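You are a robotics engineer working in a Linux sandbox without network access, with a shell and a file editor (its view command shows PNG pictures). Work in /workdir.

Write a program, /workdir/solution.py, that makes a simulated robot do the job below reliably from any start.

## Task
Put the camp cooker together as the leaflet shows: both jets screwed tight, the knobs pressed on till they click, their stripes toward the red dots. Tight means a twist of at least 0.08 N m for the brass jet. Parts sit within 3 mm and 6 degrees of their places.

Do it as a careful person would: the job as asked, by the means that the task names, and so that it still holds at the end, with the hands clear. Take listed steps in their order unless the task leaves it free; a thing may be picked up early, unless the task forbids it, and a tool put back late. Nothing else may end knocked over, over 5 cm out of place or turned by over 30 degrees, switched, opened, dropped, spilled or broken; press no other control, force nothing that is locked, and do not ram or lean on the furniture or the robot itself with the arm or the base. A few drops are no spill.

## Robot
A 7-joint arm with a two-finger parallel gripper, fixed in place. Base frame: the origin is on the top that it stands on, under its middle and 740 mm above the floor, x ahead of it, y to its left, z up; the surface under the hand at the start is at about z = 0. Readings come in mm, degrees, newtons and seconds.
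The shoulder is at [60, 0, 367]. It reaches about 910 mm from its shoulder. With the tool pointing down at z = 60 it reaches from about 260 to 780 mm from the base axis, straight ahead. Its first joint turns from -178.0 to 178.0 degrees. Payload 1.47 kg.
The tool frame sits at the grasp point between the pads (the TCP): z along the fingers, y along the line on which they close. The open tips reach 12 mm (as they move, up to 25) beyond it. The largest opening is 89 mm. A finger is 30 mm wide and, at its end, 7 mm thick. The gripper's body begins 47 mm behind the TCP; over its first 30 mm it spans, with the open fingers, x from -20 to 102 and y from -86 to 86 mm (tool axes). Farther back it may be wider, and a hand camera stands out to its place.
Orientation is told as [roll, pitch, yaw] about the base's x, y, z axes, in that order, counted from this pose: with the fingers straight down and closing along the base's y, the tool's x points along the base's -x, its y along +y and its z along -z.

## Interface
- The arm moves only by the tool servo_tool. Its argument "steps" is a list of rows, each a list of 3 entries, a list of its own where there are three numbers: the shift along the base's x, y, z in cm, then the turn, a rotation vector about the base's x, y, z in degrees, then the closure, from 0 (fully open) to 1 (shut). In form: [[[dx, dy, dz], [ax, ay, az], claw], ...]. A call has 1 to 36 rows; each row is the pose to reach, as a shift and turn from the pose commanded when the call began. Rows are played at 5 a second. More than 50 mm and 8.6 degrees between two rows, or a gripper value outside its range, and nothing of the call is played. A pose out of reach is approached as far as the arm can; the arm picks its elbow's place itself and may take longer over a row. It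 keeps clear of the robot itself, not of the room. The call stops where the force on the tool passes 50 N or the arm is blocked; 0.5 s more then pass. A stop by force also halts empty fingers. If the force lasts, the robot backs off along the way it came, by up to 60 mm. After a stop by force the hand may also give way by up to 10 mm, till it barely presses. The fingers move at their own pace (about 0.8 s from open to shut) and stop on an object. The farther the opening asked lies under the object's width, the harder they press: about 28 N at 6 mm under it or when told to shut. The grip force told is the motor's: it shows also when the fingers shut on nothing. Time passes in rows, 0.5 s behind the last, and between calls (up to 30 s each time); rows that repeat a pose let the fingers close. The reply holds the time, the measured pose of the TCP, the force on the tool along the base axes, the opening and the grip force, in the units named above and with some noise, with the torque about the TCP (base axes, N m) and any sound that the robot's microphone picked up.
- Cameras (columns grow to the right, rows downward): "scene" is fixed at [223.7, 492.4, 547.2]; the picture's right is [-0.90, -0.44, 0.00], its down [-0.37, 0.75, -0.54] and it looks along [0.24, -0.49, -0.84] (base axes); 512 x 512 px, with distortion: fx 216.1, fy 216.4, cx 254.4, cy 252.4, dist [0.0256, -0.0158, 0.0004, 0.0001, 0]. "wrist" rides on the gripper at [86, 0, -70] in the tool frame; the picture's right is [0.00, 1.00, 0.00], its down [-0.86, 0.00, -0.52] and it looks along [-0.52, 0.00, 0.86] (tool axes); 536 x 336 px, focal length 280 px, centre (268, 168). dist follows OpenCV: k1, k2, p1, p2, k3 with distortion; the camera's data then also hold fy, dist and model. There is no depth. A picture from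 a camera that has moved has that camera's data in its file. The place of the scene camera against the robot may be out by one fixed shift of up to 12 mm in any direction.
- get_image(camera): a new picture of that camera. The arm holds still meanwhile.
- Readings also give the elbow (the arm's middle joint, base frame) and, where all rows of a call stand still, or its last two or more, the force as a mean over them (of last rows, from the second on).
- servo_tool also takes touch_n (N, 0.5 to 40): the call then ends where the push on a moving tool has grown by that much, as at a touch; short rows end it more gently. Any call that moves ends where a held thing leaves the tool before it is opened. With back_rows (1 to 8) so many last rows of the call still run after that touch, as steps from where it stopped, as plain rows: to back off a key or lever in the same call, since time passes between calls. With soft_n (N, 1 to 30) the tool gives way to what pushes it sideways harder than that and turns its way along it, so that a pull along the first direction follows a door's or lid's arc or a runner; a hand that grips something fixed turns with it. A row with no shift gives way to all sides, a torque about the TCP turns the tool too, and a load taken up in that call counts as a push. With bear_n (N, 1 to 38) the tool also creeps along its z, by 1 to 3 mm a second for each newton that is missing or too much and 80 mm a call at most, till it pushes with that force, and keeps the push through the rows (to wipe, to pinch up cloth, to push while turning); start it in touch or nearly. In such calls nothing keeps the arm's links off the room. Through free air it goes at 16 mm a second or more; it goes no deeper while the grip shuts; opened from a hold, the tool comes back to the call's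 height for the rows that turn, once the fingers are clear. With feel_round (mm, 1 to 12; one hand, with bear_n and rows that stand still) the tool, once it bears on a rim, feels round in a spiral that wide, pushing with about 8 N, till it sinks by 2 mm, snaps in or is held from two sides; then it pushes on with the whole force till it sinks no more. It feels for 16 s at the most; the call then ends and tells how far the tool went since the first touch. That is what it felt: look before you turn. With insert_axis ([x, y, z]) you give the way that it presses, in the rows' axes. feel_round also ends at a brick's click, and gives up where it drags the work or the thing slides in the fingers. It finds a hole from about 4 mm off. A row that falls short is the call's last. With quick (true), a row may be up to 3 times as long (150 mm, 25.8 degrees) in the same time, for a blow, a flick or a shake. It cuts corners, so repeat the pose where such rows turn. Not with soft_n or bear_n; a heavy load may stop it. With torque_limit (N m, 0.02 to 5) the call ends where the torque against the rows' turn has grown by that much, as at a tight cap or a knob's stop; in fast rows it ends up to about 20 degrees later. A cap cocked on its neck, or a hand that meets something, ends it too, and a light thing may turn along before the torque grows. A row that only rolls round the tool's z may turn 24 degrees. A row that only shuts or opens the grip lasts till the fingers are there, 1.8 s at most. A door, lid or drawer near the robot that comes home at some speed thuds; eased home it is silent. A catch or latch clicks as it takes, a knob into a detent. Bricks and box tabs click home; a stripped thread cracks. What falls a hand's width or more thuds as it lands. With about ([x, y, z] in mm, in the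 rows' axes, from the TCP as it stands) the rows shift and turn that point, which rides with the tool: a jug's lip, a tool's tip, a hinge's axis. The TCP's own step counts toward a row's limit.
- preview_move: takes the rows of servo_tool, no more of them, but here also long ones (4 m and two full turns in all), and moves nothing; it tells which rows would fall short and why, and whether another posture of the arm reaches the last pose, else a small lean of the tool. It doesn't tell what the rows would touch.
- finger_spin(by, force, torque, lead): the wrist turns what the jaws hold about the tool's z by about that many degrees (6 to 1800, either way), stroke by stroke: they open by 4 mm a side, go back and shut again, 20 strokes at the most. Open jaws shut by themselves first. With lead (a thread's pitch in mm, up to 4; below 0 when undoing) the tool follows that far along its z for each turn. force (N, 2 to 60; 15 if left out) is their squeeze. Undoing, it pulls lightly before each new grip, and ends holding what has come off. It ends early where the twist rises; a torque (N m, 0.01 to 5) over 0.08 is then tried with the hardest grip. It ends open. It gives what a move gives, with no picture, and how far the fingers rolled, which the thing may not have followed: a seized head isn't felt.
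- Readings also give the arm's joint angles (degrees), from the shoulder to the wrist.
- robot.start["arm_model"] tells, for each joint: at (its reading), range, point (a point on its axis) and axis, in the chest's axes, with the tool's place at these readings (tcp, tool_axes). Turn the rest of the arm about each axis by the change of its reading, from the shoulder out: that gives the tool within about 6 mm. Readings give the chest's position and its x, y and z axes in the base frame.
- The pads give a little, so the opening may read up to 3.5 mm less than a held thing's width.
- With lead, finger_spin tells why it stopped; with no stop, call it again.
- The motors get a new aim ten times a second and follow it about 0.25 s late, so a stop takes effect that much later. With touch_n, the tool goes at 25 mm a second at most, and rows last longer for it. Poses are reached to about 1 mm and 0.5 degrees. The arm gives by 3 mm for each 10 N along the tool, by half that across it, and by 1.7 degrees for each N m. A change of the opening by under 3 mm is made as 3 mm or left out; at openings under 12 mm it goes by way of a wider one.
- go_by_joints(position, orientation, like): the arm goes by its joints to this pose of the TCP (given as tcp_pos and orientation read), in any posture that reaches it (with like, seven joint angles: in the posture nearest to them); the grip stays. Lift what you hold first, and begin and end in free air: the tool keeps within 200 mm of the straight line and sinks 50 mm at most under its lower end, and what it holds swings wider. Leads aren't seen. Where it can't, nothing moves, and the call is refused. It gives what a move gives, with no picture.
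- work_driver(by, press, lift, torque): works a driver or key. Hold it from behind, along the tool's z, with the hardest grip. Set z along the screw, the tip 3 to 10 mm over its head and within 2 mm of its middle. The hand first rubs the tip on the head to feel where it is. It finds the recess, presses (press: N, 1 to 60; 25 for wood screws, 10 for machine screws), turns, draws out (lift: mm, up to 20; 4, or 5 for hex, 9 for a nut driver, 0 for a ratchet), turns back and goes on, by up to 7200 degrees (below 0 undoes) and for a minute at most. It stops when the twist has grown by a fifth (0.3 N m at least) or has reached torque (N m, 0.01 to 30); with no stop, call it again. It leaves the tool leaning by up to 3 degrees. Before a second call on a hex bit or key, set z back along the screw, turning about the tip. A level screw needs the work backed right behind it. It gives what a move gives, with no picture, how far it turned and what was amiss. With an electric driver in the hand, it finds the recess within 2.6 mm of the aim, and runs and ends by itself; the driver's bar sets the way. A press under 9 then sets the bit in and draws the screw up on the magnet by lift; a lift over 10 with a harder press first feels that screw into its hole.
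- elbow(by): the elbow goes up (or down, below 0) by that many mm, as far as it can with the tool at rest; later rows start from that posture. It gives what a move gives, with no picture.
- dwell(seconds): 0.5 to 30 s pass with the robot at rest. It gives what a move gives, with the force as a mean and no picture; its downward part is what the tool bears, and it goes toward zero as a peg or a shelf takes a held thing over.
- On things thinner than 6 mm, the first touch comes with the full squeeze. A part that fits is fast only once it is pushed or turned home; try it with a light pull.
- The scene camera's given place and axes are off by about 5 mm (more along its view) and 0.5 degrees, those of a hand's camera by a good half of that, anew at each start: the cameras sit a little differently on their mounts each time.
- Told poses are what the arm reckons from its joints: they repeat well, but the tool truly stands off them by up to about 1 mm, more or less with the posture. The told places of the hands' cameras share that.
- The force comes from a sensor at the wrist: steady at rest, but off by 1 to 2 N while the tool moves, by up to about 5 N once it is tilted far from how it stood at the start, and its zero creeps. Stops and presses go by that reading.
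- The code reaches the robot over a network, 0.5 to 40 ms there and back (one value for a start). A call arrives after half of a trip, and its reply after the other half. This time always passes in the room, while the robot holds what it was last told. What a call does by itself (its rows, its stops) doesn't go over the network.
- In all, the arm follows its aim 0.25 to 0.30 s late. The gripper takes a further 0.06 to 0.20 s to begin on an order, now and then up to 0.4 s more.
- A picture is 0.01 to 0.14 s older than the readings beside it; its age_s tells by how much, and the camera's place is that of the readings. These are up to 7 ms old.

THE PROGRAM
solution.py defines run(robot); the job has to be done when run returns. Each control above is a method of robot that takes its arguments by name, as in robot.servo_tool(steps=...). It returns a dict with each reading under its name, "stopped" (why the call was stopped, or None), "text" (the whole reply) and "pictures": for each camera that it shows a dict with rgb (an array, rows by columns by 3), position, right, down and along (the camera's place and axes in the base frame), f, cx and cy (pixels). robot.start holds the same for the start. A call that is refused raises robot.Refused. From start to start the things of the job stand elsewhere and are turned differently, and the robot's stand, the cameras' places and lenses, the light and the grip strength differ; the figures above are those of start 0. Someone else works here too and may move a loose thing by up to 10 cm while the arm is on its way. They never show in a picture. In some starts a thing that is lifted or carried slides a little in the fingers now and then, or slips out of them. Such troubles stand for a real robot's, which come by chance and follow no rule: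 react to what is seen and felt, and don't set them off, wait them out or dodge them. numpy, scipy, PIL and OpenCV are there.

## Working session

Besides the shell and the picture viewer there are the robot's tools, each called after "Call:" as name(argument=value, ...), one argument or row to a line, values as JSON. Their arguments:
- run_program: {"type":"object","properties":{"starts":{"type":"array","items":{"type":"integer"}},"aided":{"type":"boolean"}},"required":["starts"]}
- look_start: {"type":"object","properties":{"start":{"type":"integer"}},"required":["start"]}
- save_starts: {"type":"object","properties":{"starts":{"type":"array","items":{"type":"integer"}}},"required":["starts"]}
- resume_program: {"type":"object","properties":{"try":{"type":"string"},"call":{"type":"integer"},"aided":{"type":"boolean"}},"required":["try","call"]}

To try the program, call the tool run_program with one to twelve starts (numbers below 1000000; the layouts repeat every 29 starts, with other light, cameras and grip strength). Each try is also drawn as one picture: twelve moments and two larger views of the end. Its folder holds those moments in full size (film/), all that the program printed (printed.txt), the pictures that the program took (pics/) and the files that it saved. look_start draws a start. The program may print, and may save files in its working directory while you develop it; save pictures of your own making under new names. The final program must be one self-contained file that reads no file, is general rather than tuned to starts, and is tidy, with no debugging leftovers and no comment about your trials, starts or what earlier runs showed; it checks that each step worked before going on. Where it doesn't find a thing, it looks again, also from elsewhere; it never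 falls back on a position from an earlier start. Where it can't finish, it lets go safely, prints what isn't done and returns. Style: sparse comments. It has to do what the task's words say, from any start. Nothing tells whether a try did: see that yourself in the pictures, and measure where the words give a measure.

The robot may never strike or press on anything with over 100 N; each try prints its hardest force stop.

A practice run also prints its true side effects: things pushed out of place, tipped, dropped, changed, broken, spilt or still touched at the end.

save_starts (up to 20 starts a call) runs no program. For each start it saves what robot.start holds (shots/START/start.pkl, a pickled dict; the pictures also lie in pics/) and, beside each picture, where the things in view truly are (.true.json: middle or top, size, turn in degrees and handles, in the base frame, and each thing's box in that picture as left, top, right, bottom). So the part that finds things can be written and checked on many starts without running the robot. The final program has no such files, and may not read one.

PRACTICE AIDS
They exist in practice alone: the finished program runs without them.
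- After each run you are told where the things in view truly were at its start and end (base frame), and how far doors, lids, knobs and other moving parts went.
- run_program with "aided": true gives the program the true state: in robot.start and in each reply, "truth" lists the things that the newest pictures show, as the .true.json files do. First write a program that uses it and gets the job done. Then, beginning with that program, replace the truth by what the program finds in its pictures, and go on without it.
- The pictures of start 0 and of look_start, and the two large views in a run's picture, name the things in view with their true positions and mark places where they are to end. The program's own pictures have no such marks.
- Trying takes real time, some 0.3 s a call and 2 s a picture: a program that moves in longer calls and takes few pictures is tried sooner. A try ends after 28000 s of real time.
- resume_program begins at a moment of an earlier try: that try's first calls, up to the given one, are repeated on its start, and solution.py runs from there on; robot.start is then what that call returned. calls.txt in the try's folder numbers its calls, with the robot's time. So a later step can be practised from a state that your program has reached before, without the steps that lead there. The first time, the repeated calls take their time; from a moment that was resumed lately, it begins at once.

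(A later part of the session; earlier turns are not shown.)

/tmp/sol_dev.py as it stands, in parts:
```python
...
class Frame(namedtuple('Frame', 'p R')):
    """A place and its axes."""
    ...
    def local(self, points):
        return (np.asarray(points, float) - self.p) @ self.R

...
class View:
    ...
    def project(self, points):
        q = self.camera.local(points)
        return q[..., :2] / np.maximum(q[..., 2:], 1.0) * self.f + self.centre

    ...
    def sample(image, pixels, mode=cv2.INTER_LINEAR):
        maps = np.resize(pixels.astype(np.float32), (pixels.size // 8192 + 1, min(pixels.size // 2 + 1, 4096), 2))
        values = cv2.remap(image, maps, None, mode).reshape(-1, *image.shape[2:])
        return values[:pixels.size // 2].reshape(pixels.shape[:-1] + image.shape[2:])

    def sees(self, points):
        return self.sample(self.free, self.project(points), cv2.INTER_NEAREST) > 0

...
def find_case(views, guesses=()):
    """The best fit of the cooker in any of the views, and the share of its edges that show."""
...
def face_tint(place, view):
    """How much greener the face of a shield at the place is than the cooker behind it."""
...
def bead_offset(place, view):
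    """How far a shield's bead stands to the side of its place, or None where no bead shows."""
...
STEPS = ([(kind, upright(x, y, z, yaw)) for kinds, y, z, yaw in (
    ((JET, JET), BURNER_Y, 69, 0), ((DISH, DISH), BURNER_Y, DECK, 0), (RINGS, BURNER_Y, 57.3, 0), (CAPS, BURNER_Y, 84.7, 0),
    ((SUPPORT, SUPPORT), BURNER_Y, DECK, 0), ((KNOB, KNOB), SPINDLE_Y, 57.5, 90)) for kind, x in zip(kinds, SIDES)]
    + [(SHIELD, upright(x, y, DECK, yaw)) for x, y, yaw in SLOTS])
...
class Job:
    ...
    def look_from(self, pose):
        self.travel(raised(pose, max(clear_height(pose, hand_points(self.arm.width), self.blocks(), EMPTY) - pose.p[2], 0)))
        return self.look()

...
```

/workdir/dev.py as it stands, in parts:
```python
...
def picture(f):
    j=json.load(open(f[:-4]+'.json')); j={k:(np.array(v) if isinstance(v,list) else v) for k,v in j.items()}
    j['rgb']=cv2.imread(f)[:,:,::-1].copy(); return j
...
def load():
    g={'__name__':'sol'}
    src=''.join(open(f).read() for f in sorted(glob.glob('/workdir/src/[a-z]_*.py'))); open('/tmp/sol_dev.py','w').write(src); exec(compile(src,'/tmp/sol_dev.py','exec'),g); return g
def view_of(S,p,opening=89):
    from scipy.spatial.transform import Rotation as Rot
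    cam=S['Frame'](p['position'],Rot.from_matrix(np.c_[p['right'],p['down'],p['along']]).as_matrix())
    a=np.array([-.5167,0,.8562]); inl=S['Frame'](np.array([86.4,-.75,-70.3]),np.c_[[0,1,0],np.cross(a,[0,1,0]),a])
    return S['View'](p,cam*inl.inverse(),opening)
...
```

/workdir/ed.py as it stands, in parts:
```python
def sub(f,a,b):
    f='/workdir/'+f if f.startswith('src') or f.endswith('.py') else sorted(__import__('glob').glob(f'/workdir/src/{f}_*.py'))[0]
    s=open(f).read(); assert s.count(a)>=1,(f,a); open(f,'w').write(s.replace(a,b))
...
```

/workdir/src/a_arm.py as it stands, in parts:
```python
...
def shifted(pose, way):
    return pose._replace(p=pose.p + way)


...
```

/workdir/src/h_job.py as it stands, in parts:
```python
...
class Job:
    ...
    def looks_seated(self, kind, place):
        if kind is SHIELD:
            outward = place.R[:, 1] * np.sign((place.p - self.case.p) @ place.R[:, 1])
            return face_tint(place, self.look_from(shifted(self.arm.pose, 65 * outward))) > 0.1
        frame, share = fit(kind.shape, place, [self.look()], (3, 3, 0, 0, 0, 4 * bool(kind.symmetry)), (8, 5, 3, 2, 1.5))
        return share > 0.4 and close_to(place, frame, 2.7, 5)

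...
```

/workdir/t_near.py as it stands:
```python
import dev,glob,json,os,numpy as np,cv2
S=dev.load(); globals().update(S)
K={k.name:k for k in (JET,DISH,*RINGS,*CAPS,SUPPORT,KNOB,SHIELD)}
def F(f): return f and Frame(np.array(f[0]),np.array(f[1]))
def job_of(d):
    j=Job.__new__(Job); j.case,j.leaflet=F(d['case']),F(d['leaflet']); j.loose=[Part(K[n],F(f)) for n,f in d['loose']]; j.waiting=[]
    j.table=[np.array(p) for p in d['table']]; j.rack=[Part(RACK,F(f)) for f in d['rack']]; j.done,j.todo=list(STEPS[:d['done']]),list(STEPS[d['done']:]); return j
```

```bash
cd /workdir && cat src/b_view.py | sed -n 1,80p; cat src/d_case.py
```

```text
# ---------------------------------------------------------------- pictures

def finger_reach(opening):
    """How far the fingertips reach beyond the TCP."""
    return np.sqrt(55.0 ** 2 - ((opening - 18) / 2) ** 2) - 30


class View:
    """One picture of the hand's camera, and what is read from it."""

    def __init__(self, picture, tool, opening):
        self.rgb = cv2.GaussianBlur(picture['rgb'].astype(np.float32), (0, 0), 0.6)
        self.rgb *= np.clip(155 / (np.percentile(self.rgb[..., 1], 90) + 1), 0.8, 6)
        R = np.column_stack([picture[k] for k in ('right', 'down', 'along')])
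        self.told = Frame(np.array(picture['position'], float), Rotation.from_matrix(R).as_matrix())
        self.wrist = Frame(tool.p, np.column_stack([turn('z', polar(tool.p)[1])[:, :2], tool.R[:, 2]]))
        self.camera, self.tool, self.told_tool = self.told, tool, tool
        self.f, self.centre = picture['f'], np.array([picture['cx'], picture['cy']]) - 0.5
        self.opening = opening
        self.correct(np.zeros(9))

    def correct(self, mount):
        """Applies the camera's shift and turn on its mount and the wrist's error, and masks the fingers."""
        self.tool, camera = (nudged(f, np.r_[0, 0, 0, mount[6:]], self.wrist) for f in (self.told_tool, self.told))
        self.camera = nudged(camera, mount[:6], camera)
        self.free = np.zeros(self.rgb.shape[:2], np.float32)
        self.free[4:-4, 4:-4] = 1
        inner, tip = self.opening / 2, finger_reach(self.opening)
        margin = 0.7 if mount.any() else 3.0
        for side in (-1, 1):
            corners = [(x * (15 + margin), side * (inner + y), tip + z) for x in (-1, 1)
                       for y, z in ((-margin, margin), (7 + margin, margin), (16 + margin, -20), (-margin, -60), (34, -60))]
            hull = cv2.convexHull(self.project(self.tool.place(corners)).round().astype(np.int32))
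            cv2.fillConvexPoly(self.free, hull, 0)

    def project(self, points):
        q = self.camera.local(points)
        return q[..., :2] / np.maximum(q[..., 2:], 1.0) * self.f + self.centre

    def on_plane(self, pixels, z):
        rays = np.insert((np.asarray(pixels) - self.centre) / self.f, 2, 1, axis=-1) @ self.camera.R.T
        return self.camera.p + rays * ((z - self.camera.p[2]) / np.minimum(rays[..., 2:], -1e-3))

    @staticmethod
    def sample(image, pixels, mode=cv2.INTER_LINEAR):
        maps = np.resize(pixels.astype(np.float32), (pixels.size // 8192 + 1, min(pixels.size // 2 + 1, 4096), 2))
        values = cv2.remap(image, maps, None, mode).reshape(-1, *image.shape[2:])
        return values[:pixels.size // 2].reshape(pixels.shape[:-1] + image.shape[2:])

    def sees(self, points):
        return self.sample(self.free, self.project(points), cv2.INTER_NEAREST) > 0

    def edges(self, rows, reach):
        """Looks across each model edge for the picture's edge: its pixel, normal and strength."""
        points, outward, along, polarity = rows[:, :3], rows[:, 3:6], rows[:, 6:9], rows[:, 9:]
        at = self.project(points)
        normal = (self.project(points + 0.1 * along) - at)[:, ::-1] * [-1, 1]
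        normal /= np.linalg.norm(normal, axis=1, keepdims=True) + 1e-9
        normal *= np.where(((self.project(points + 0.1 * outward) - at) * normal).sum(1, keepdims=True) < 0, -1, 1)
        offsets = np.arange(-reach - 1, reach + 1.01, 0.5)
        profile = self.sample(self.rgb, at[:, None] + offsets[:, None] * normal[:, None], cv2.INTER_CUBIC)
        step, offsets = profile[:, 2:] - profile[:, :-2], offsets[1:-1]
        slope = np.where(polarity == 0, np.sqrt((step ** 2).mean(2)), polarity * step.mean(2))
        peak = (slope[:, 1:-1] >= slope[:, 2:]) & (slope[:, 1:-1] > slope[:, :-2])
        merit = peak * np.sqrt(np.maximum(slope[:, 1:-1], 0)) * np.exp(-0.7 * (offsets[1:-1] / reach) ** 2)
        k = merit.argmax(1) + 1
        a, b, c = (slope[np.arange(len(k)), k + i] for i in (-1, 0, 1))
        found = at + normal * (offsets[k] + np.clip(0.25 * (a - c) / (a - 2 * b + c - 1e-6), -0.5, 0.5))[:, None]
        return found, normal, b * (merit.max(1) > 0)


def moved(rows, frame):
    return np.column_stack([frame.place(rows[:, :3]), rows[:, 3:6] @ frame.R.T, rows[:, 6:9] @ frame.R.T, rows[:, 9]])


def match(view, shape, frame, reach, masked=True):
    """The shape's points that have an edge near, their misses in pixels, the misses' gradients, and the count in view."""
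    rows = moved(shape(frame.local(view.camera.p)), frame)


DECK, BURNER_Y, SPINDLE_Y, DOT_Y = 55.3, 9.1, -85.0, -62.0
SIDES = (-80.0, 80.0)
SLOTS = ((-159.9, 5.1, 90.0), (-75.9, 91.0, 0.0), (75.9, 91.0, 0.0), (159.9, 5.1, 90.0))
SLOT_TOP, RACK_FLOOR = 73.1, 6.0
CORNERS = ((41, 41), (-41, 41), (-41, -41), (41, -41))


def case_edges():
    rows = [stroke((-160, -104.4, DECK), (160, -104.4, DECK), (0, -1, 0), 24, -1)]
    for x in SIDES:
        rows += [circle(2.9, DECK, 12, 1, (x, DOT_Y)), circle(8, DECK, 16, 1, (x, SPINDLE_Y)),
                 polygon([(x - 30.6, -90.75), (x - 21.2, -90.75), (x - 25.9, -76)], DECK, [3, 4, 4], 1),
                 polygon([(x + 23.3, -89.8), (x + 28.5, -89.8), (x + 25.9, -81.5)], DECK, [2, 3, 3], 1)]
        rows += [circle(5.1, 63.1, 10, 1, (x + dx, BURNER_Y + dy)) for dx, dy in CORNERS]
    for x, y, yaw in SLOTS:
        rows.append(moved(rectangle(0, 0, 71, 2.9, SLOT_TOP, [16, 2], 1), upright(x, y, 0, yaw)))
    return np.vstack(rows)


CASE_EDGES = case_edges()


def case_shape(eye):
    return CASE_EDGES


def marks(view):
    """The spots of a picture that are redder or bluer than their surroundings, as places on the deck."""
    logs = np.log(view.rgb + 8)
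    red, green, blue = (logs - cv2.medianBlur((logs * 35).astype(np.uint8), 21) / 35).transpose(2, 0, 1)
    spots = []
    for tint in (red - np.maximum(green, blue), blue - red):
        _, _, stats, centres = cv2.connectedComponentsWithStats(((tint > 0.25) * view.free).astype(np.uint8))
        places = view.on_plane(centres[1:], DECK)
        area = stats[1:, 4] * (np.linalg.norm(places - view.camera.p, axis=1) / view.f) ** 2
        spots.append(places[(stats[1:, 4] >= 2) & (area > 5) & (area < 200)])
    return spots


def case_guesses(view):
    """Frames that fit a red dot with a blue flame mark at the right distance."""
    (dots, flames), flame = marks(view), np.array([-25.9, -85.8 - DOT_Y, 0])
    for dot in dots[:100]:
        for way in flames - dot:
            if abs(np.linalg.norm(way) - np.linalg.norm(flame)) < 3.5:
                yaw = np.degrees(np.arctan2(way[1], way[0]) - np.arctan2(flame[1], flame[0]))
                yield from (upright(*(dot - turn('z', yaw) @ [x, DOT_Y, 0])[:2], 0, yaw) for x in SIDES)


def find_case(views, guesses=()):
    """The best fit of the cooker in any of the views, and the share of its edges that show."""
    best = None, 0.0
    for view in views:
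        for guess in (*guesses, *case_guesses(view)):
            frame, _ = fit(case_shape, guess, [view], (10, 10, 4, 0.3, 0.3, 5), (10, 8, 6, 4, 3, 2, 1.5))
            merit = (np.abs(match(view, case_shape, frame, 1.5)[1]) < 0.9).sum() / len(CASE_EDGES)
            if merit > best[1]:
                best = frame, merit
    return best
```

```bash
cd /workdir && ls runs/102_start150 runs/102_start150/pics | head -30; cat runs/102_start150/pics/519_wrist.json; sed -n 512,522p runs/102_start150/calls.txt | cut -c1-200; cat _tmp.py | head -60; cat py; cat t_det.py | head -40
```

```text
runs/102_start150:
calls.txt
film
film.png
pics
printed.txt
solution.py

runs/102_start150/pics:
000_scene.json
000_scene.png
000_wrist.json
000_wrist.png
006_wrist.json
006_wrist.png
009_wrist.json
009_wrist.png
013_wrist.json
013_wrist.png
016_wrist.json
016_wrist.png
020_wrist.json
020_wrist.png
023_wrist.json
023_wrist.png
027_wrist.json
027_wrist.png
030_wrist.json
030_wrist.png
034_wrist.json
{"position": [389.2, -178.6, 277.6], "right": [0.0802, -0.9968, 0.0004], "down": [-0.855, -0.0686, 0.514], "along": [-0.5124, -0.0416, -0.8577], "f": 280.4, "cx": 268.0, "cy": 168.0, "age_s": 0.044}512 1066.8 s go_by_joints
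513 1067.6 s servo_tool
514 1067.6 s get_image
515 1069.7 s go_by_joints
516 1071.2 s servo_tool
517 1071.2 s get_image
518 1072.5 s go_by_joints
519 1073.2 s servo_tool
520 1073.2 s get_image
521 1075.4 s go_by_joints
522 1077.0 s servo_tool
from t_near import *
V={n:dev.view_of(S,dev.picture(f'runs/102_start150/pics/{n}_wrist.png'),w) for n,w in ((505,2),(519,15),(526,89),(531,89),(535,89),(542,89),(694,28),(720,28))}
case,m=find_case([V[720]],[upright(280,37,0,-86)]); print(case.p,case.yaw,m)
print('left bead',bead_offset(case*STEPS[12][1],V[694]))
place=case*STEPS[15][1]; v=V[519]; print(face_tint(place,v),place.local(v.camera.p))
behind=-45*np.sign(place.local(v.camera.p)[1]); im=np.clip(v.rgb[:,:,::-1],0,255).astype(np.uint8).copy()
for y,z in ((0,44),(behind,30),(behind*1.5,30),(behind*2,30)):
    P=place.place([(x,y,z) for x in range(-50,51,4)]); c=np.log(v.sample(v.rgb,v.project(P))+20); print(y,z,(c[:,1]-c[:,0])[::2])
    for u in v.project(P): cv2.circle(im,tuple(u.astype(int).tolist()),1,(0,0,255),-1)
cv2.imwrite('v/a.png',cv2.resize(im,None,fx=1.5,fy=1.5))
views=[V[n] for n in (526,531,535,542)]; known=[Part(k,case*s) for k,s in STEPS[:15]]
m,f=find_stray(SHIELD,views,place.p,210,facing(0),case,known,place); print(m,f and (place.local(f.p),f.tilt))
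m,f=lie_of(SHIELD,views,place.p,DECK); print(m,place.local(f.p),f.tilt,[k.frame.local(f.p) for k in known[12:]])
#!/bin/bash
# py: run stdin as a python script inside /workdir
cd /workdir; cat > /workdir/_tmp.py; python3 /workdir/_tmp.py "$@"
from t_near import *
import re,sys,pickle
old={'__name__':'o'}; exec(''.join(open(f).read() for f in sorted(glob.glob('src_bak8/[a-z]_*.py'))),old)
def job_old(d):
    KO={k.name:k for k in (old['JET'],old['DISH'],*old['RINGS'],*old['CAPS'],old['SUPPORT'],old['KNOB'],old['SHIELD'])}
    j=old['Job'].__new__(old['Job']); j.case,j.leaflet=F(d['case']),F(d['leaflet']); j.loose=[Part(KO[n],F(f)) for n,f in d['loose']]; j.waiting=[]
    j.table=[np.array(p) for p in d['table']]; j.rack=[Part(old['RACK'],F(f)) for f in d['rack']]; j.done,j.todo=list(old['STEPS'][:d['done']]),list(old['STEPS'][d['done']:]); return j
out={}
for f in sorted(glob.glob('runs/0[5-9]*/snap.json')):
    for d in list(json.load(open(f)).values())[::-1]:
        if len(d['loose'])==16-d['done'] and d['leaflet']: out[int(re.search(r'start(\d+)',f)[1])%29,d['done']]=d
print(len(out),len({k[0] for k in out}))
for (n,step),d in sorted(out.items())[int(sys.argv[1])::2]:
    r=[]
    for j in (job_old(d),job_of(d)):
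        k,s=j.todo[0]; place=j.case*s; p=j.choose(k,place)
        r.append((p.hold and round(p.cost),p.lean,p.take,p.leave,p.seat is not place and (round(np.linalg.norm(p.seat.p-p.part.frame.p)),round(gap(j.blocks(p.part),p.seat.place(k.points))))))
    if r[0]!=r[1]: print(n,step,*r,flush=True)
```

```bash
cd /workdir && cat > t_side.py <<'E'
from t_near import *
import pickle,sys
out=[]
for run in sorted(glob.glob('runs/083_*')+glob.glob('runs/084_*')+glob.glob('runs/099_*')+glob.glob('runs/102_*')+glob.glob('runs/098_*')+glob.glob('runs/07[015]_*')):
    fs=sorted(glob.glob(run+'/pics/*_wrist.png'),key=lambda f:int(os.path.basename(f).split('_')[0]))
    case,m=find_case([dev.view_of(S,dev.picture(f)) for f in fs[11:15]])
    if m<0.25: case,m=find_case([dev.view_of(S,dev.picture(f)) for f in fs[21:25]])
    if m<0.25: print(run,'no case'); continue
    for f in fs[30:]:
        j=json.load(open(f[:-4]+'.json'))
        for k in range(12,16):
            place=case*STEPS[k][1]; c=place.local(np.array(j['position'])); r=np.array(j['right'])@place.R
            out_=np.sign((place.p-case.p)@place.R[:,1])
            if abs(c[1]*out_-65)<6 and abs(r[1])>0.999 and abs(c[0])<140 and c[2]<270:
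                out.append((f,k,(case.p,case.R)))
pickle.dump(out,open('side.pkl','wb')); print(len(out))
E
time python3 t_side.py
```

```text
263
real	0m49.145s
user	0m44.027s
sys	0m1.786s
```

```bash
cd /workdir && ./py <<'E'
from t_near import *
import pickle
def tint(place,view,z):
    behind = -45 * np.sign(place.local(view.camera.p)[1])
    points = place.place([[(x, y, zz) for x in range(-50, 51, 4)] for y, zz in ((0, z), (behind, 30))])
    red, green, _ = np.moveaxis(np.log(view.sample(view.rgb, view.project(points)) + 20), -1, 0)
    face, cooker = (np.median(t[seen]) if seen.any() else 0 for t, seen in zip(green - red, view.sees(points)))
    return face-cooker
rows=[]
for f,k,c in pickle.load(open('side.pkl','rb')):
    v=dev.view_of(S,dev.picture(f),15); place=Frame(*c)*STEPS[k][1]
    rows.append((tint(place,v,44),tint(place,v,60),tint(place,v,70),tint(place,v,80),bead_offset(place,v),f,k))
rows.sort(key=lambda r:r[0])
for r in rows[:14]: print(np.round(r[:4],2),*r[4:])
print(sum(r[4] is None for r in rows),len(rows))
print([r[4:] for r in rows if r[4] is None])
print(np.percentile([abs(r[4]) for r in rows if r[4] is not None],[50,80,90,99,100]))
E
```

```text
[0 0 0 0] None runs/070_start67/pics/601_wrist.png 13
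[0 0 0 0] None runs/070_start69/pics/454_wrist.png 13
[0 0 0 0] None runs/070_start70/pics/482_wrist.png 13
[0 0 0 0] None runs/070_start71/pics/620_wrist.png 13
[0 0 0 0] None runs/071_start76/pics/458_wrist.png 13
[0 0 0 0] None runs/071_start88/pics/466_wrist.png 13
[0 0 0 0] None runs/071_start90/pics/484_wrist.png 13
[0 0 0 0] None runs/071_start91/pics/518_wrist.png 13
[0 0 0 0] None runs/075_start105/pics/487_wrist.png 13
[0 0 0 0] None runs/075_start106/pics/550_wrist.png 13
[0 0 0 0] None runs/083_start125/pics/489_wrist.png 13
[0 0 0 0] None runs/083_start128/pics/476_wrist.png 13
[0 0 0 0] None runs/083_start129/pics/482_wrist.png 13
[0 0 0 0] None runs/084_start20/pics/484_wrist.png 13
35 263
[(None, 'runs/070_start67/pics/601_wrist.png', 13), (None, 'runs/070_start69/pics/454_wrist.png', 13), (None, 'runs/070_start70/pics/482_wrist.png', 13), (None, 'runs/070_start71/pics/620_wrist.png', 13), (None, 'runs/071_start76/pics/458_wrist.png', 13), (None, 'runs/071_start88/pics/466_wrist.png', 13), (None, 'runs/071_start90/pics/484_wrist.png', 13), (None, 'runs/071_start91/pics/518_wrist.png', 13), (None, 'runs/075_start105/pics/487_wrist.png', 13), (None, 'runs/075_start106/pics/550_wrist.png', 13), (None, 'runs/083_start125/pics/489_wrist.png', 13), (None, 'runs/083_start128/pics/476_wrist.png', 13), (None, 'runs/083_start129/pics/482_wrist.png', 13), (None, 'runs/084_start20/pics/484_wrist.png', 13), (None, 'runs/084_start22/pics/533_wrist.png', 13), (None, 'runs/084_start23/pics/539_wrist.png', 13), (None, 'runs/084_start27/pics/490_wrist.png', 13), (None, 'runs/084_start28/pics/700_wrist.png', 13), (None, 'runs/098_start52/pics/826_wrist.png', 13), (None, 'runs/098_start56/pics/527_wrist.png', 13), (None, 'runs/098_start57/pics/510_wrist.png', 13), (None, 'runs/098_start78/pics/472_wrist.png',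 13), (None, 'runs/098_start80/pics/501_wrist.png', 13), (None, 'runs/099_start134/pics/568_wrist.png', 13), (None, 'runs/099_start135/pics/468_wrist.png', 13), (None, 'runs/099_start136/pics/468_wrist.png', 13), (None, 'runs/099_start138/pics/549_wrist.png', 13), (None, 'runs/099_start140/pics/515_wrist.png', 13), (None, 'runs/102_start143/pics/507_wrist.png', 13), (None, 'runs/102_start144/pics/509_wrist.png', 13), (None, 'runs/102_start145/pics/476_wrist.png', 13), (None, 'runs/102_start146/pics/480_wrist.png', 13), (None, 'runs/102_start148/pics/527_wrist.png', 13), (None, 'runs/102_start149/pics/512_wrist.png', 13), (None, 'runs/075_start103/pics/428_wrist.png', 14)]
[2.   5.5  6.5  9.36 9.5 ]
```

```bash
cd /workdir && sed -i 's/^rows.sort/rows=[r for r in rows if r[0]!=0 or r[3]!=0]\nrows.sort/' _tmp.py && cp _tmp.py t_side2.py && python3 t_side2.py
```

```text
[0.06 0.08 0.05 0.5 ] 0.0 runs/102_start150/pics/519_wrist.png 15
[0.2  0.59 0.52 0.  ] -7.0 runs/099_start135/pics/497_wrist.png 15
[0.22 0.23 0.69 0.4 ] -3.5 runs/102_start142/pics/523_wrist.png 15
[0.26 0.29 0.24 0.62] 1.0 runs/070_start68/pics/488_wrist.png 15
[0.26 0.27 0.27 0.55] -1.0 runs/099_start140/pics/542_wrist.png 15
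[0.27 0.26 0.28 0.67] 0.5 runs/071_start73/pics/511_wrist.png 15
[0.27 0.27 0.38 0.36] -1.5 runs/070_start69/pics/482_wrist.png 15
[0.27 0.27 0.28 0.5 ] -1.0 runs/071_start76/pics/488_wrist.png 15
[0.27 0.28 0.69 0.45] -3.0 runs/075_start101/pics/474_wrist.png 15
[0.28 0.34 0.25 0.58] -2.5 runs/102_start150/pics/458_wrist.png 13
[0.28 0.28 0.29 0.33] 1.0 runs/102_start150/pics/434_wrist.png 12
[0.28 0.27 0.29 0.73] 0.0 runs/098_start54/pics/520_wrist.png 15
[0.28 0.31 0.27 0.7 ] 1.0 runs/099_start137/pics/703_wrist.png 15
[0.28 0.26 0.23 0.4 ] 2.0 runs/098_start52/pics/861_wrist.png 15
1 229
[(None, 'runs/075_start103/pics/428_wrist.png', 14)]
[2.   5.5  6.5  9.36 9.5 ]
```

```bash
cd /workdir && ./py <<'E'
from t_near import *
import pickle
n=bad=0
for f,k,c in pickle.load(open('side.pkl','rb')):
    v=dev.view_of(S,dev.picture(f),15)
    for kk in range(k+2 if k==13 else k+1,16):
        place=Frame(*c)*STEPS[kk][1]
        if v.sees(place.place([(x,0,82) for x in range(-60,61,10)])).mean()>0.6:
            n+=1; o=bead_offset(place,v)
            if o is not None: bad+=1; print(f,k,kk,o)
print(n,bad)
E
cat ed.py
```

```text
68 0
def sub(f,a,b):
    f='/workdir/'+f if f.startswith('src') or f.endswith('.py') else sorted(__import__('glob').glob(f'/workdir/src/{f}_*.py'))[0]
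    s=open(f).read(); assert s.count(a)>=1,(f,a); open(f,'w').write(s.replace(a,b))
def cut(f,a,b,new):
    f='/workdir/'+f if f.startswith('src') or f.endswith('.py') else sorted(__import__('glob').glob(f'/workdir/src/{f}_*.py'))[0]
    s=open(f).read(); i=s.index(a); j=s.index(b,i) if b else len(s); open(f,'w').write(s[:i]+new+s[j:])
```

```bash
cd /workdir && ./py <<'E'
from ed import *
sub('h',"""            return face_tint(place, self.look_from(shifted(self.arm.pose, 65 * outward))) > 0.1
""","""            view = self.look_from(shifted(self.arm.pose, 65 * outward))
            return face_tint(place, view) > 0.1 or bead_offset(place, view) is not None
""")
E
cat src/a_arm.py
```

```text
"""Assemble the camp cooker with the hand's camera and the wrist's force sensor.

Lengths are in mm and angles in degrees. A tool pose is a point, a heading (the side
that the hand's camera stands out to), a lean about the closing line, toward the camera,
and a roll to the side.
"""
from collections import namedtuple
from contextlib import suppress

import cv2
import numpy as np
from scipy.ndimage import gaussian_filter1d
from scipy.optimize import least_squares
from scipy.sparse import diags
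from scipy.sparse.csgraph import dijkstra
from scipy.spatial.transform import Rotation

UP = np.array([0.0, 0.0, 1.0])
SHOULDER = np.array([60.0, 0.0, 367.0])
POST = np.array([-110.0, 160.0, 0.0])
Pose = namedtuple('Pose', 'p heading lean roll', defaults=[0.0])


class Trouble(Exception):
    """A step did not work."""


class Lost(Trouble):
    """Things are not where they were seen."""


class Frame(namedtuple('Frame', 'p R')):
    """A place and its axes."""

    def place(self, points):
        return np.asarray(points, float) @ self.R.T + self.p

    def local(self, points):
        return (np.asarray(points, float) - self.p) @ self.R

    def __mul__(self, other):
        return Frame(self.place(other.p), self.R @ other.R)

    def inverse(self):
        return Frame(-self.p @ self.R, self.R.T)

    @property
    def yaw(self):
        return np.degrees(np.arctan2(self.R[1, 0], self.R[0, 0]))

    @property
    def tilt(self):
        return np.degrees(np.arccos(min(self.R[2, 2], 1.0)))


def upright(x, y, z=0.0, yaw=0.0):
    return Frame(np.array([x, y, z], float), turn('z', yaw))


def close_to(a, b, shift, swing):
    change = a.inverse() * b
    return np.linalg.norm(change.p) < shift and abs(change.yaw) < swing


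def wrap(angle, period=360.0):
    return (angle + period / 2) % period - period / 2


def turn(axis, angle):
    return Rotation.from_euler(axis, angle, degrees=True).as_matrix()


def unit(angle):
    return np.array([np.cos(np.radians(angle)), np.sin(np.radians(angle)), 0.0])


def axes(heading, lean, roll=0.0):
    return turn('ZYX', [heading, lean, roll]) @ np.diag([1.0, -1.0, -1.0])


def polar(p):
    x, y = p[0] - SHOULDER[0], p[1]
    return np.hypot(x, y), np.degrees(np.arctan2(y, x))


def from_polar(radius, bearing, z):
    return SHOULDER * [1, 1, 0] + radius * unit(bearing) + z * UP


def twist(pose):
    """The roll of the last joint that a pose needs, roughly."""
    return wrap(pose.heading - polar(pose.p)[1])


def facing(bearing):
    """The base's frame, turned about the first joint."""
    return upright(SHOULDER[0], 0, 0, bearing) * upright(-SHOULDER[0], 0)


def dodge(pose):
    """How far the elbow has to swing aside for the arm to reach round the stand's post."""
    return max(polar(pose.p)[1] - 88, 0.0)


def raised(pose, dz):
    return shifted(pose, dz * UP)


def shifted(pose, way):
    return pose._replace(p=pose.p + way)


def wrist_point(pose):
    """Where the sixth joint stands when the elbow is upright."""
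    z = tool_at(pose).R[:, 2]
    top = pose.p - 247 * z
    out = unit(polar(top)[1])
    out = out - z * (out @ z)
    return top - 76 * out / np.linalg.norm(out)


def strain(pose):
    """By how much a pose is too near or too far, bends the wrist back, or brings the arm too close to the stand's post."""
    wrist, z = wrist_point(pose), tool_at(pose).R[:, 2]
    (radius, bearing), span = polar(wrist), np.linalg.norm(wrist - SHOULDER)
    rise = np.arctan2(wrist[2] - SHOULDER[2], radius) + np.arccos(np.clip((span ** 2 - 34700) / (595 * span), -1, 1))
    elbow = from_polar(298 * np.cos(rise), bearing, SHOULDER[2] + 298 * np.sin(rise))
    tool_pitch, forearm_pitch = (np.degrees(np.arctan2(way @ unit(bearing), -way[2])) for way in (z, wrist - elbow))
    to_post = min(np.linalg.norm((p - POST)[:2]) for p in (facing(-dodge(pose)).place(elbow), wrist))
    return max(0.0, 146 - radius, span - 625, (125 - to_post) / 2, 5 * (tool_pitch - forearm_pitch - 66))


def eased(pose):
    """The pose, shifted outward or inward till the arm takes it without strain."""
    step = unit(polar(pose.p)[1]) * (3 if polar(wrist_point(pose))[0] < 380 else -3)
    for _ in range(100):
        if strain(pose) == 0:
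            break
        pose = shifted(pose, step)
    return pose


def tool_at(pose):
    return Frame(pose.p, axes(*pose[1:]))


def pose_of(tool):
    return Pose(tool.p.copy(), *Rotation.from_matrix(tool.R @ np.diag([1, -1, -1])).as_euler('ZYX', degrees=True))


def straight(a, b, step):
    swing = wrap(np.subtract(b[1:], a[1:]))
    n = int(max(np.linalg.norm(b.p - a.p) / step, np.abs(swing).sum() / 8)) + 1
    return [Pose(a.p + (b.p - a.p) * t, *(a[1:] + swing * t)) for t in np.arange(1, n + 1) / n]


class Arm:
    """Plays absolute poses, keeping track of the pose that is commanded."""

    def __init__(self, robot):
        self.robot = robot
        self.claw, self.heard, self.cramped = 0.0, '', False
        self.read(robot.start)
        self.aim = self.tool

    def read(self, reply):
        self.tool = Frame(np.array(reply['tcp_pos'], float), turn('xyz', reply['orientation']) @ np.diag([-1.0, 1.0, -1.0]))
        self.width, self.joints = reply['width'], np.array(reply['joint angles'], float)
        self.force, self.torque = np.array(reply['wrist_force'], float), reply['wrist_torque'][2]
        self.heard += str(reply.get('heard', ''))
        return reply

    @property
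    def pose(self):
        return pose_of(self.aim)

    def through(self, poses, step):
        return [row for a, b in zip([self.pose] + poses, poses) for row in straight(a, b, step)]

    def play(self, poses, **options):
        """Returns why the arm stopped, or None."""
        tools = [tool_at(pose) for pose in self.through(poses, 48)]
        for first in range(0, len(tools), 36):
            rows = [[((tool.p - self.aim.p) / 10).tolist(), Rotation.from_matrix(tool.R @ self.aim.R.T).as_rotvec(degrees=True).tolist(),
                     self.claw] for tool in tools[first:first + 36]]
            reply = self.read(self.robot.servo_tool(steps=rows, **options))
            self.aim = tools[first + len(rows) - 1]
            if reply['stopped'] or 'out of reach' in reply['text']:
                self.aim, self.cramped = self.tool, not reply['stopped']
                return reply['stopped'] or 'out of reach'
        return None

    def follow(self, poses):
        stopped = self.play(poses)
        if stopped:
            raise Trouble(stopped)

    def line(self, goal, step=20.0):
        self.follow(straight(self.pose, goal, step) + [goal])

    def touch(self, goal, step=2.0, force=4.0):
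        """Moves toward the goal, and tells whether something was in the way."""
        return self.play(straight(self.pose, goal, step), touch_n=force) is not None

    def wipe(self, goal):
        """Moves to the goal while bearing down lightly."""
        self.play(straight(self.pose, goal, 3), bear_n=6)
        self.aim = self.tool

    def feel(self):
        """Bears down lightly and feels round for a hole; tells whether it found one."""
        rows = [[[0, 0, 0], [0, 0, 0], self.claw]] * 2
        reply = self.read(self.robot.servo_tool(steps=rows, bear_n=9, feel_round=4, insert_axis=[0, 0, -1]))
        self.aim = self.tool
        return 'sank' in (reply['stopped'] or '')

    def hop(self, pose, like=None):
        """Goes by the joints, so that the elbow ends as upright as the post allows."""
        orientation = Rotation.from_matrix(tool_at(pose).R @ np.diag([-1, 1, -1])).as_euler('xyz', degrees=True)
        aside = dodge(pose)
        like = like or [polar(pose.p)[1] - aside, -20, aside, 140, -aside, 50, aside - twist(pose)]
        reply = self.read(self.robot.go_by_joints(position=pose.p.tolist(), orientation=orientation.tolist(), like=like))
        self.aim = self.tool if reply['stopped'] else tool_at(pose)
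        if reply['stopped']:
            raise Trouble(reply['stopped'])
        self.follow([pose])

    def set_elbow(self, aside):
        first, second, third, *rest = self.joints.tolist()
        if abs(third - aside) > 14:
            with suppress(self.robot.Refused):
                self.hop(self.pose, [first + third - aside, second, aside, *rest])

    def glide(self, way, step):
        """Follows a way round the robot; the elbow sags sideways in swings and turns, and is set right again."""
        rows = self.through(way, step)
        while rows:
            start = self.pose
            swung = [abs(polar(row.p)[1] - polar(start.p)[1]) > 35 or abs(dodge(row) - dodge(start)) > 15
                     or abs(twist(row) - twist(start)) > polar(row.p)[0] / 4 for row in rows]
            count = swung.index(True) + 1 if any(swung) else len(rows)
            self.follow(rows[:count])
            self.set_elbow(max(dodge(row) for row in rows[count - 1:]))
            rows = rows[count:]

    def untangle(self):
        """Brings the arm back to its usual posture if it has left it; drawing the hand outward frees the elbow from the post."""
        for _ in range(5 * bool(self.cramped or abs(self.joints[2]) > 35 or abs(self.joints[4]) > 85 or self.pose.lean < -35)):
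            blocked = self.play(rise(self.pose, 200))
            (radius, bearing), self.cramped = polar(self.tool.p), False
            if not blocked:
                with suppress(self.robot.Refused):
                    return self.hop(eased(Pose(from_polar(max(radius, 340), bearing, 240), bearing, 0.0)))
            self.touch(shifted(self.pose, 35 * np.sign(450 - radius) * unit(bearing) + 10 * UP), 8)

    def jaws(self, opening):
        self.claw = float(np.clip(1 - opening / 89.0, 0, 1))
        self.play([self.pose])
```

```bash
cd /workdir && sed -n 80,157p src/b_view.py; cat src/e_parts.py
```

```text
    rows = moved(shape(frame.local(view.camera.p)), frame)
    rows = rows[view.sees(rows[:, :3]) | (not masked)]
    found, normal, strength = view.edges(rows, reach)
    keep = (strength > 5) & ((view.sample(view.free, found, cv2.INTER_NEAREST) > 0) | (not masked))
    points, found, normal = rows[keep, :3], found[keep], normal[keep]
    q = view.camera.local(points)
    gradient = np.column_stack([normal, -(normal * q[:, :2]).sum(1) / q[:, 2]]) * view.f / q[:, 2:]
    return points, ((view.project(points) - found) * normal).sum(1), gradient @ view.camera.R.T, len(rows)


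def lever(points, gradient, centre, R):
    """How the misses change with a shift and a turn about the centre, along the axes R."""
    return np.column_stack([gradient @ R, np.radians(np.cross(points - centre, gradient) @ R)])


def robust_step(jacobian, miss, scale, spread, taken):
    step = np.zeros(len(spread))
    stiffness = (0.3 + scale) ** 2 / np.maximum(spread, 1e-4) ** 2
    for i in range(6):
        weighted = jacobian.T / (1 + ((miss + jacobian @ step) / (scale * (3, 2, 1)[min(i, 2)])) ** 2) ** 2
        step = -np.linalg.solve(weighted @ jacobian + np.diag(stiffness), weighted @ miss + stiffness * taken)
    return step


def nudged(frame, step, pivot):
    R = Rotation.from_rotvec(pivot.R @ step[3:], degrees=True).as_matrix()
    return Frame(pivot.p + pivot.R @ step[:3] + R @ (frame.p - pivot.p), R @ frame.R)


def agreement(shape, frame, views):
    """The share of the shape's visible edges that the pictures show where they should be."""
    found = [match(view, shape, frame, 1.5) for view in views]
    return sum((np.abs(m[1]) < 0.9).sum() for m in found) / max(sum(m[3] for m in found), 12)


def fit(shape, frame, views, spread, reaches=(5, 3, 2, 1.5, 1.5), pivot=None):
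    """Moves the shape onto the pictures' edges; spread tells how free each shift and turn is."""
    pivot, taken, start = pivot or frame, np.zeros(6), frame
    for reach in reaches:
        points, miss, gradient = (np.concatenate(part) for part in list(zip(*(match(v, shape, frame, reach) for v in views)))[:3])
        centre = pivot.p + pivot.R @ taken[:3]
        taken = taken + robust_step(lever(points, gradient, centre, pivot.R), miss, reach / 3, np.array(spread, float), taken)
        frame = nudged(start, taken, pivot)
    return frame, agreement(shape, frame, views)


def calibrate(shape, frames, views):
    """Finds the camera's error on its mount, and the shape's place, from where each view alone puts the shape."""
    spread = np.array([20, 20, 0.3, 1e-3, 1e-3, 5, 3, 3, 3, 0.3, 0.3, 0.3, 0.2, 0.2, 0.7])
    start = upright(*frames[0].p[:2], 0, frames[0].yaw)
    models = [shape(alone.local(view.camera.p))[:, :3] for view, alone in zip(views, frames)]
    models = [model[view.sees(alone.place(model))] for view, alone, model in zip(views, frames, models)]
    pixels = [view.project(alone.place(model)) for view, alone, model in zip(views, frames, models)]

    def apply(x):
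        for view in views:
            view.correct(x[6:])
        return nudged(start, x[:6], start)

    def misses(x):
        frame = apply(x * spread)
        return np.concatenate([x] + [0.1 * (v.project(frame.place(m)) - u).ravel() for v, m, u in zip(views, models, pixels)])

    taken = least_squares(misses, np.zeros(15), max_nfev=8).x * spread
    for reach in (4, 4, 3, 2, 1.5, 1.5):
        frame, jacobians, offsets = apply(taken), [], []
        for view in views:
            points, miss, gradient, _ = match(view, shape, frame, reach)
            jacobians.append(np.column_stack([lever(points, gradient, frame.p, start.R),
                                              -lever(points, gradient, *view.camera),
                                              -lever(points, gradient, *view.wrist)[:, 3:]]))
            offsets.append(miss)
            points, miss, gradient, _ = match(view, open_fingers, view.tool, reach, masked=False)
            jacobians.append(np.pad(-lever(points, gradient, *view.camera), ((0, 0), (6, 3))))
            offsets.append(miss)
        taken = taken + robust_step(np.vstack(jacobians), np.concatenate(offsets), reach / 3, spread, taken)
    frame = apply(taken)
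    return upright(*frame.p[:2], 0, frame.yaw), taken[6:]


def jet_shape(eye):
    return outline(eye, [(7.8, 0.3), (7.8, 10.7), (6.4, 11.9)], 32, 0)


def dish_shape(eye):
    return np.vstack([circle(45.15, 14, 48), circle(42.6, 14, 48), circle(15.7, 2, 32)])


def ring_shape(radius):
    return lambda eye: np.vstack([circle(radius, 34, 48), circle(16.2, 34, 28)])


def cap_shape(radius):
    return lambda eye: outline(eye, [(radius, 7), (radius, 13)], 48, 1)


def knob_shape(eye):
    """The stripe points along x."""
    base = outline(eye, [(14.7, 0.3), (14.7, 10.4)], 32, 1)
    fin = rectangle(0, 0, 14.3, 3.7, 25, [10, 4], 1)
    sight = base[:, :3] - eye
    behind_fin = [np.all(np.abs(eye[:2] + sight[:, :2] * ((z - eye[2]) / sight[:, 2:])) < [15, 4.5], axis=1) for z in range(11, 26, 2)]
    sight = fin[:, :3] - eye
    clear = np.linalg.norm(eye[:2] + sight[:, :2] * ((10.4 - eye[2]) / sight[:, 2:]), axis=1) > 15.5
    far = (sight * fin[:, 3:6]).sum(1) > 0
    return np.vstack([base[~np.any(behind_fin, axis=0)], fin[clear & far], rectangle(7.5, 0, 6.05, 2.05, 25, [7, 2], -1)])


def support_shape(eye):
    rows = []
    for (x, y), (x2, y2) in zip(CORNERS, CORNERS[1:] + CORNERS[:1]):
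        rows += [bar(eye, (x / 10, y / 10, 61.5), (x, y, 61.5), 2.35, 10, 7), rod(eye, (x, y, 28), (x2, y2, 28), 1.8, 7)]
        if np.hypot(x - eye[0], y - eye[1]) > 0.25 * eye[2]:
            rows.append(rod(eye, (x, y, -3), (x, y, 50), 2.75, 7))
    return np.vstack(rows)


def bead_ends(eye):
    return np.vstack([stroke((end, y - 0.7, z), (end, y + 0.7, z), (np.sign(end), 0, 0), 6, 0)
                      for end in (-70, 70) for z in [82 + (-2.4 if (eye[0] - end) * end > 0 else 2.4)] for y in (-1.8, 1.8)])


def shield_shape(eye):
    """The bead along the top and, from the side, the upright edges."""
    rows = [rod(eye, (-70, 0, 82), (70, 0, 82), 3, 24, 0), bead_ends(eye)]
    if abs(eye[1]) > 15:
        rows += [stroke((end, 0, 25), (end, 0, 78), (np.sign(end), 0, 0), 14, 0) for end in (-70, 70)]
    return np.vstack(rows)


def spokes(inside, outside, count=12):
    return [(inside * unit(a), outside * unit(a)) for a in np.arange(count) * 360 / count]


def flanks(a, b, width, count):
    side = np.cross(np.subtract(b, a), UP)
    side *= width / np.linalg.norm(side)
    return [(p, p + s * side) for p in np.linspace(a, b, count) for s in (-1, 1)]


# A sketch finds a thing from above: at a height, a tint is stronger at the first point of each pair.
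Sketch = namedtuple('Sketch', 'tint contrast height pairs yaws')
# A hold: the fingertips' place on the part (lowest corner's height), the tool's heading there, the part's
# width there, and how far the fingers shift along the part when the tool leans.
Hold = namedtuple('Hold', 'x y tips heading width shift')
LEANS = sorted(range(-30, 31, 3), key=abs)


class Kind:
    """symmetry is the least turn that leaves the part the same; entry is how far it goes down into its seat;
    sag is how far it can slide down in the fingers and still be held."""

    def __init__(self, name, shape, half, height, symmetry, entry, holds, sketch):
        self.name, self.shape, self.half, self.height = name, shape, half, height
        self.symmetry, self.entry, self.holds, self.sketch = symmetry, entry, holds, sketch
        self.spare_holds, self.slack, self.sag, self.leans = [], 18.0, 0.0, LEANS
        if len(half) == 1:
            self.blocks, rim = [(0, 0, 0, 0, 0, half[0], height)], circle(half[0], 0, 16)
        else:
            self.blocks, rim = [(0, 0, 0, *half, 0, height)], rectangle(0, 0, *half, 0, [12, 8], 0)
        self.points = np.vstack([rim[:, :3], rim[::2, :3] / 2, rim[:, :3] + height * UP])


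def ring(name, radius):
    return Kind(name, ring_shape(radius + 0.05), (radius,), 34, 0, 12.5, [Hold(0, 0, 19, 0, 2 * radius, 0)],
                Sketch('pale', 0.1, 34, spokes(radius - 3, radius + 4) + spokes(19, 12, 8), [0]))


def cap(name, radius):
    return Kind(name, cap_shape(radius - 0.1), (radius,), 15, 0, 7, [Hold(0, 0, 3.5, 0, 2 * radius, 6)],
                Sketch('dark', 0.5, 11, spokes(radius - 3, radius + 4), [0]))


JET = Kind('brass jet', jet_shape, (8,), 13, 0, 8, [Hold(0, 0, 2.5, 0, 16, 8)], Sketch('yellow', 0.4, 7, spokes(4, 13), [0]))
JET.leans = [0]
DISH = Kind('drip dish', dish_shape, (45,), 14, 0, 14, [Hold(0, y, 4.5, 0, 5, 0) for y in (42.5, -42.5)],
            Sketch('pale', 0.1, 4, spokes(21, 10) + spokes(36, 54), [0]))
RINGS = ring('large burner ring', 27), ring('small burner ring', 22)
CAPS = cap('large burner cap', 29), cap('small burner cap', 24)
SUPPORT = Kind('pan support', support_shape, (45, 45), 62, 90, 8, [Hold(0, 0, 48, 0, 37, 0)],
               Sketch('dark', 0.4, 58, [pair for x, y in CORNERS for pair in flanks((x / 3, y / 3, 0), (x * 0.8, y * 0.8, 0), 9, 3)],
                      range(0, 90, 5)))
SUPPORT.blocks = [(0, 0, 45, 58, 0, 3, 62), (0, 0, -45, 58, 0, 3, 62), (0, 0, 0, 41, 41, 3, 31)]
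KNOB = Kind('gas knob', knob_shape, (15,), 25, 360, 9, [Hold(0, 0, 11.3, heading, 10, 8) for heading in (0, 180)],
            Sketch('dark', 0.5, 9, spokes(10, 22), [0]))
KNOB.spare_holds = [Hold(0, 0, 2.5, heading, 29.4, 8) for heading in range(0, 360, 30)]
SHIELD = Kind('wind shield', shield_shape, (70, 3), 85, 180, 18, [Hold(0, 0, 34, 0, 2, 0)],
              Sketch('green', 0.1, 88, flanks((-64, 0, 0), (64, 0, 0), 8, 8) + spokes(66, 78, 2) * 2, range(0, 180, 3)))
SHIELD.spare_holds, SHIELD.slack, SHIELD.sag, SHIELD.leans = [Hold(0, 0, 60, 0, 6, 0)], 13.0, 38.0, LEANS[:11]
RACK = Kind('bay of the rack', None, (58, 22), 21, 180, 0, [], None)
SOCKETS = Sketch('dark', 0.3, 62, [np.add(pair, [x + dx, dy, 0]) for x in SIDES for dx, dy in CORNERS for pair in spokes(1, 14, 4)],
                 range(0, 180, 2))
# The two dark drawings at the leaflet's foot: points in them, and the ways from there to bare paper.
DRAWINGS = {(-143, 17): [(-18, 0), (0, -13)], (-120, 36): [(-45, 0), (0, 27)], (-82, 30): [(55, 0), (0, 28)], (-60, 22): [(18, 0), (8, -18)],
            (-136, 32): [(-55, 0)], (-92, 11): [(75, 0)], (-102, 42): [(70, 0)], (48, 22): [(-16, 0)], (149, 22): [(16, 0)],
            (73, 25): [(-58, 0), (0, 24)], (124, 25): [(60, 0), (0, 24)], (98, 34): [(-90, 0)], (98, 16): [(90, 0)]}
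LEAFLET = Sketch('dark', 0.6, 42, [((x, y, 0), (x + dx, y + dy, 0)) for (x, y), ways in DRAWINGS.items() for dx, dy in ways],
                 np.arange(-130, -49, 1.5))
```

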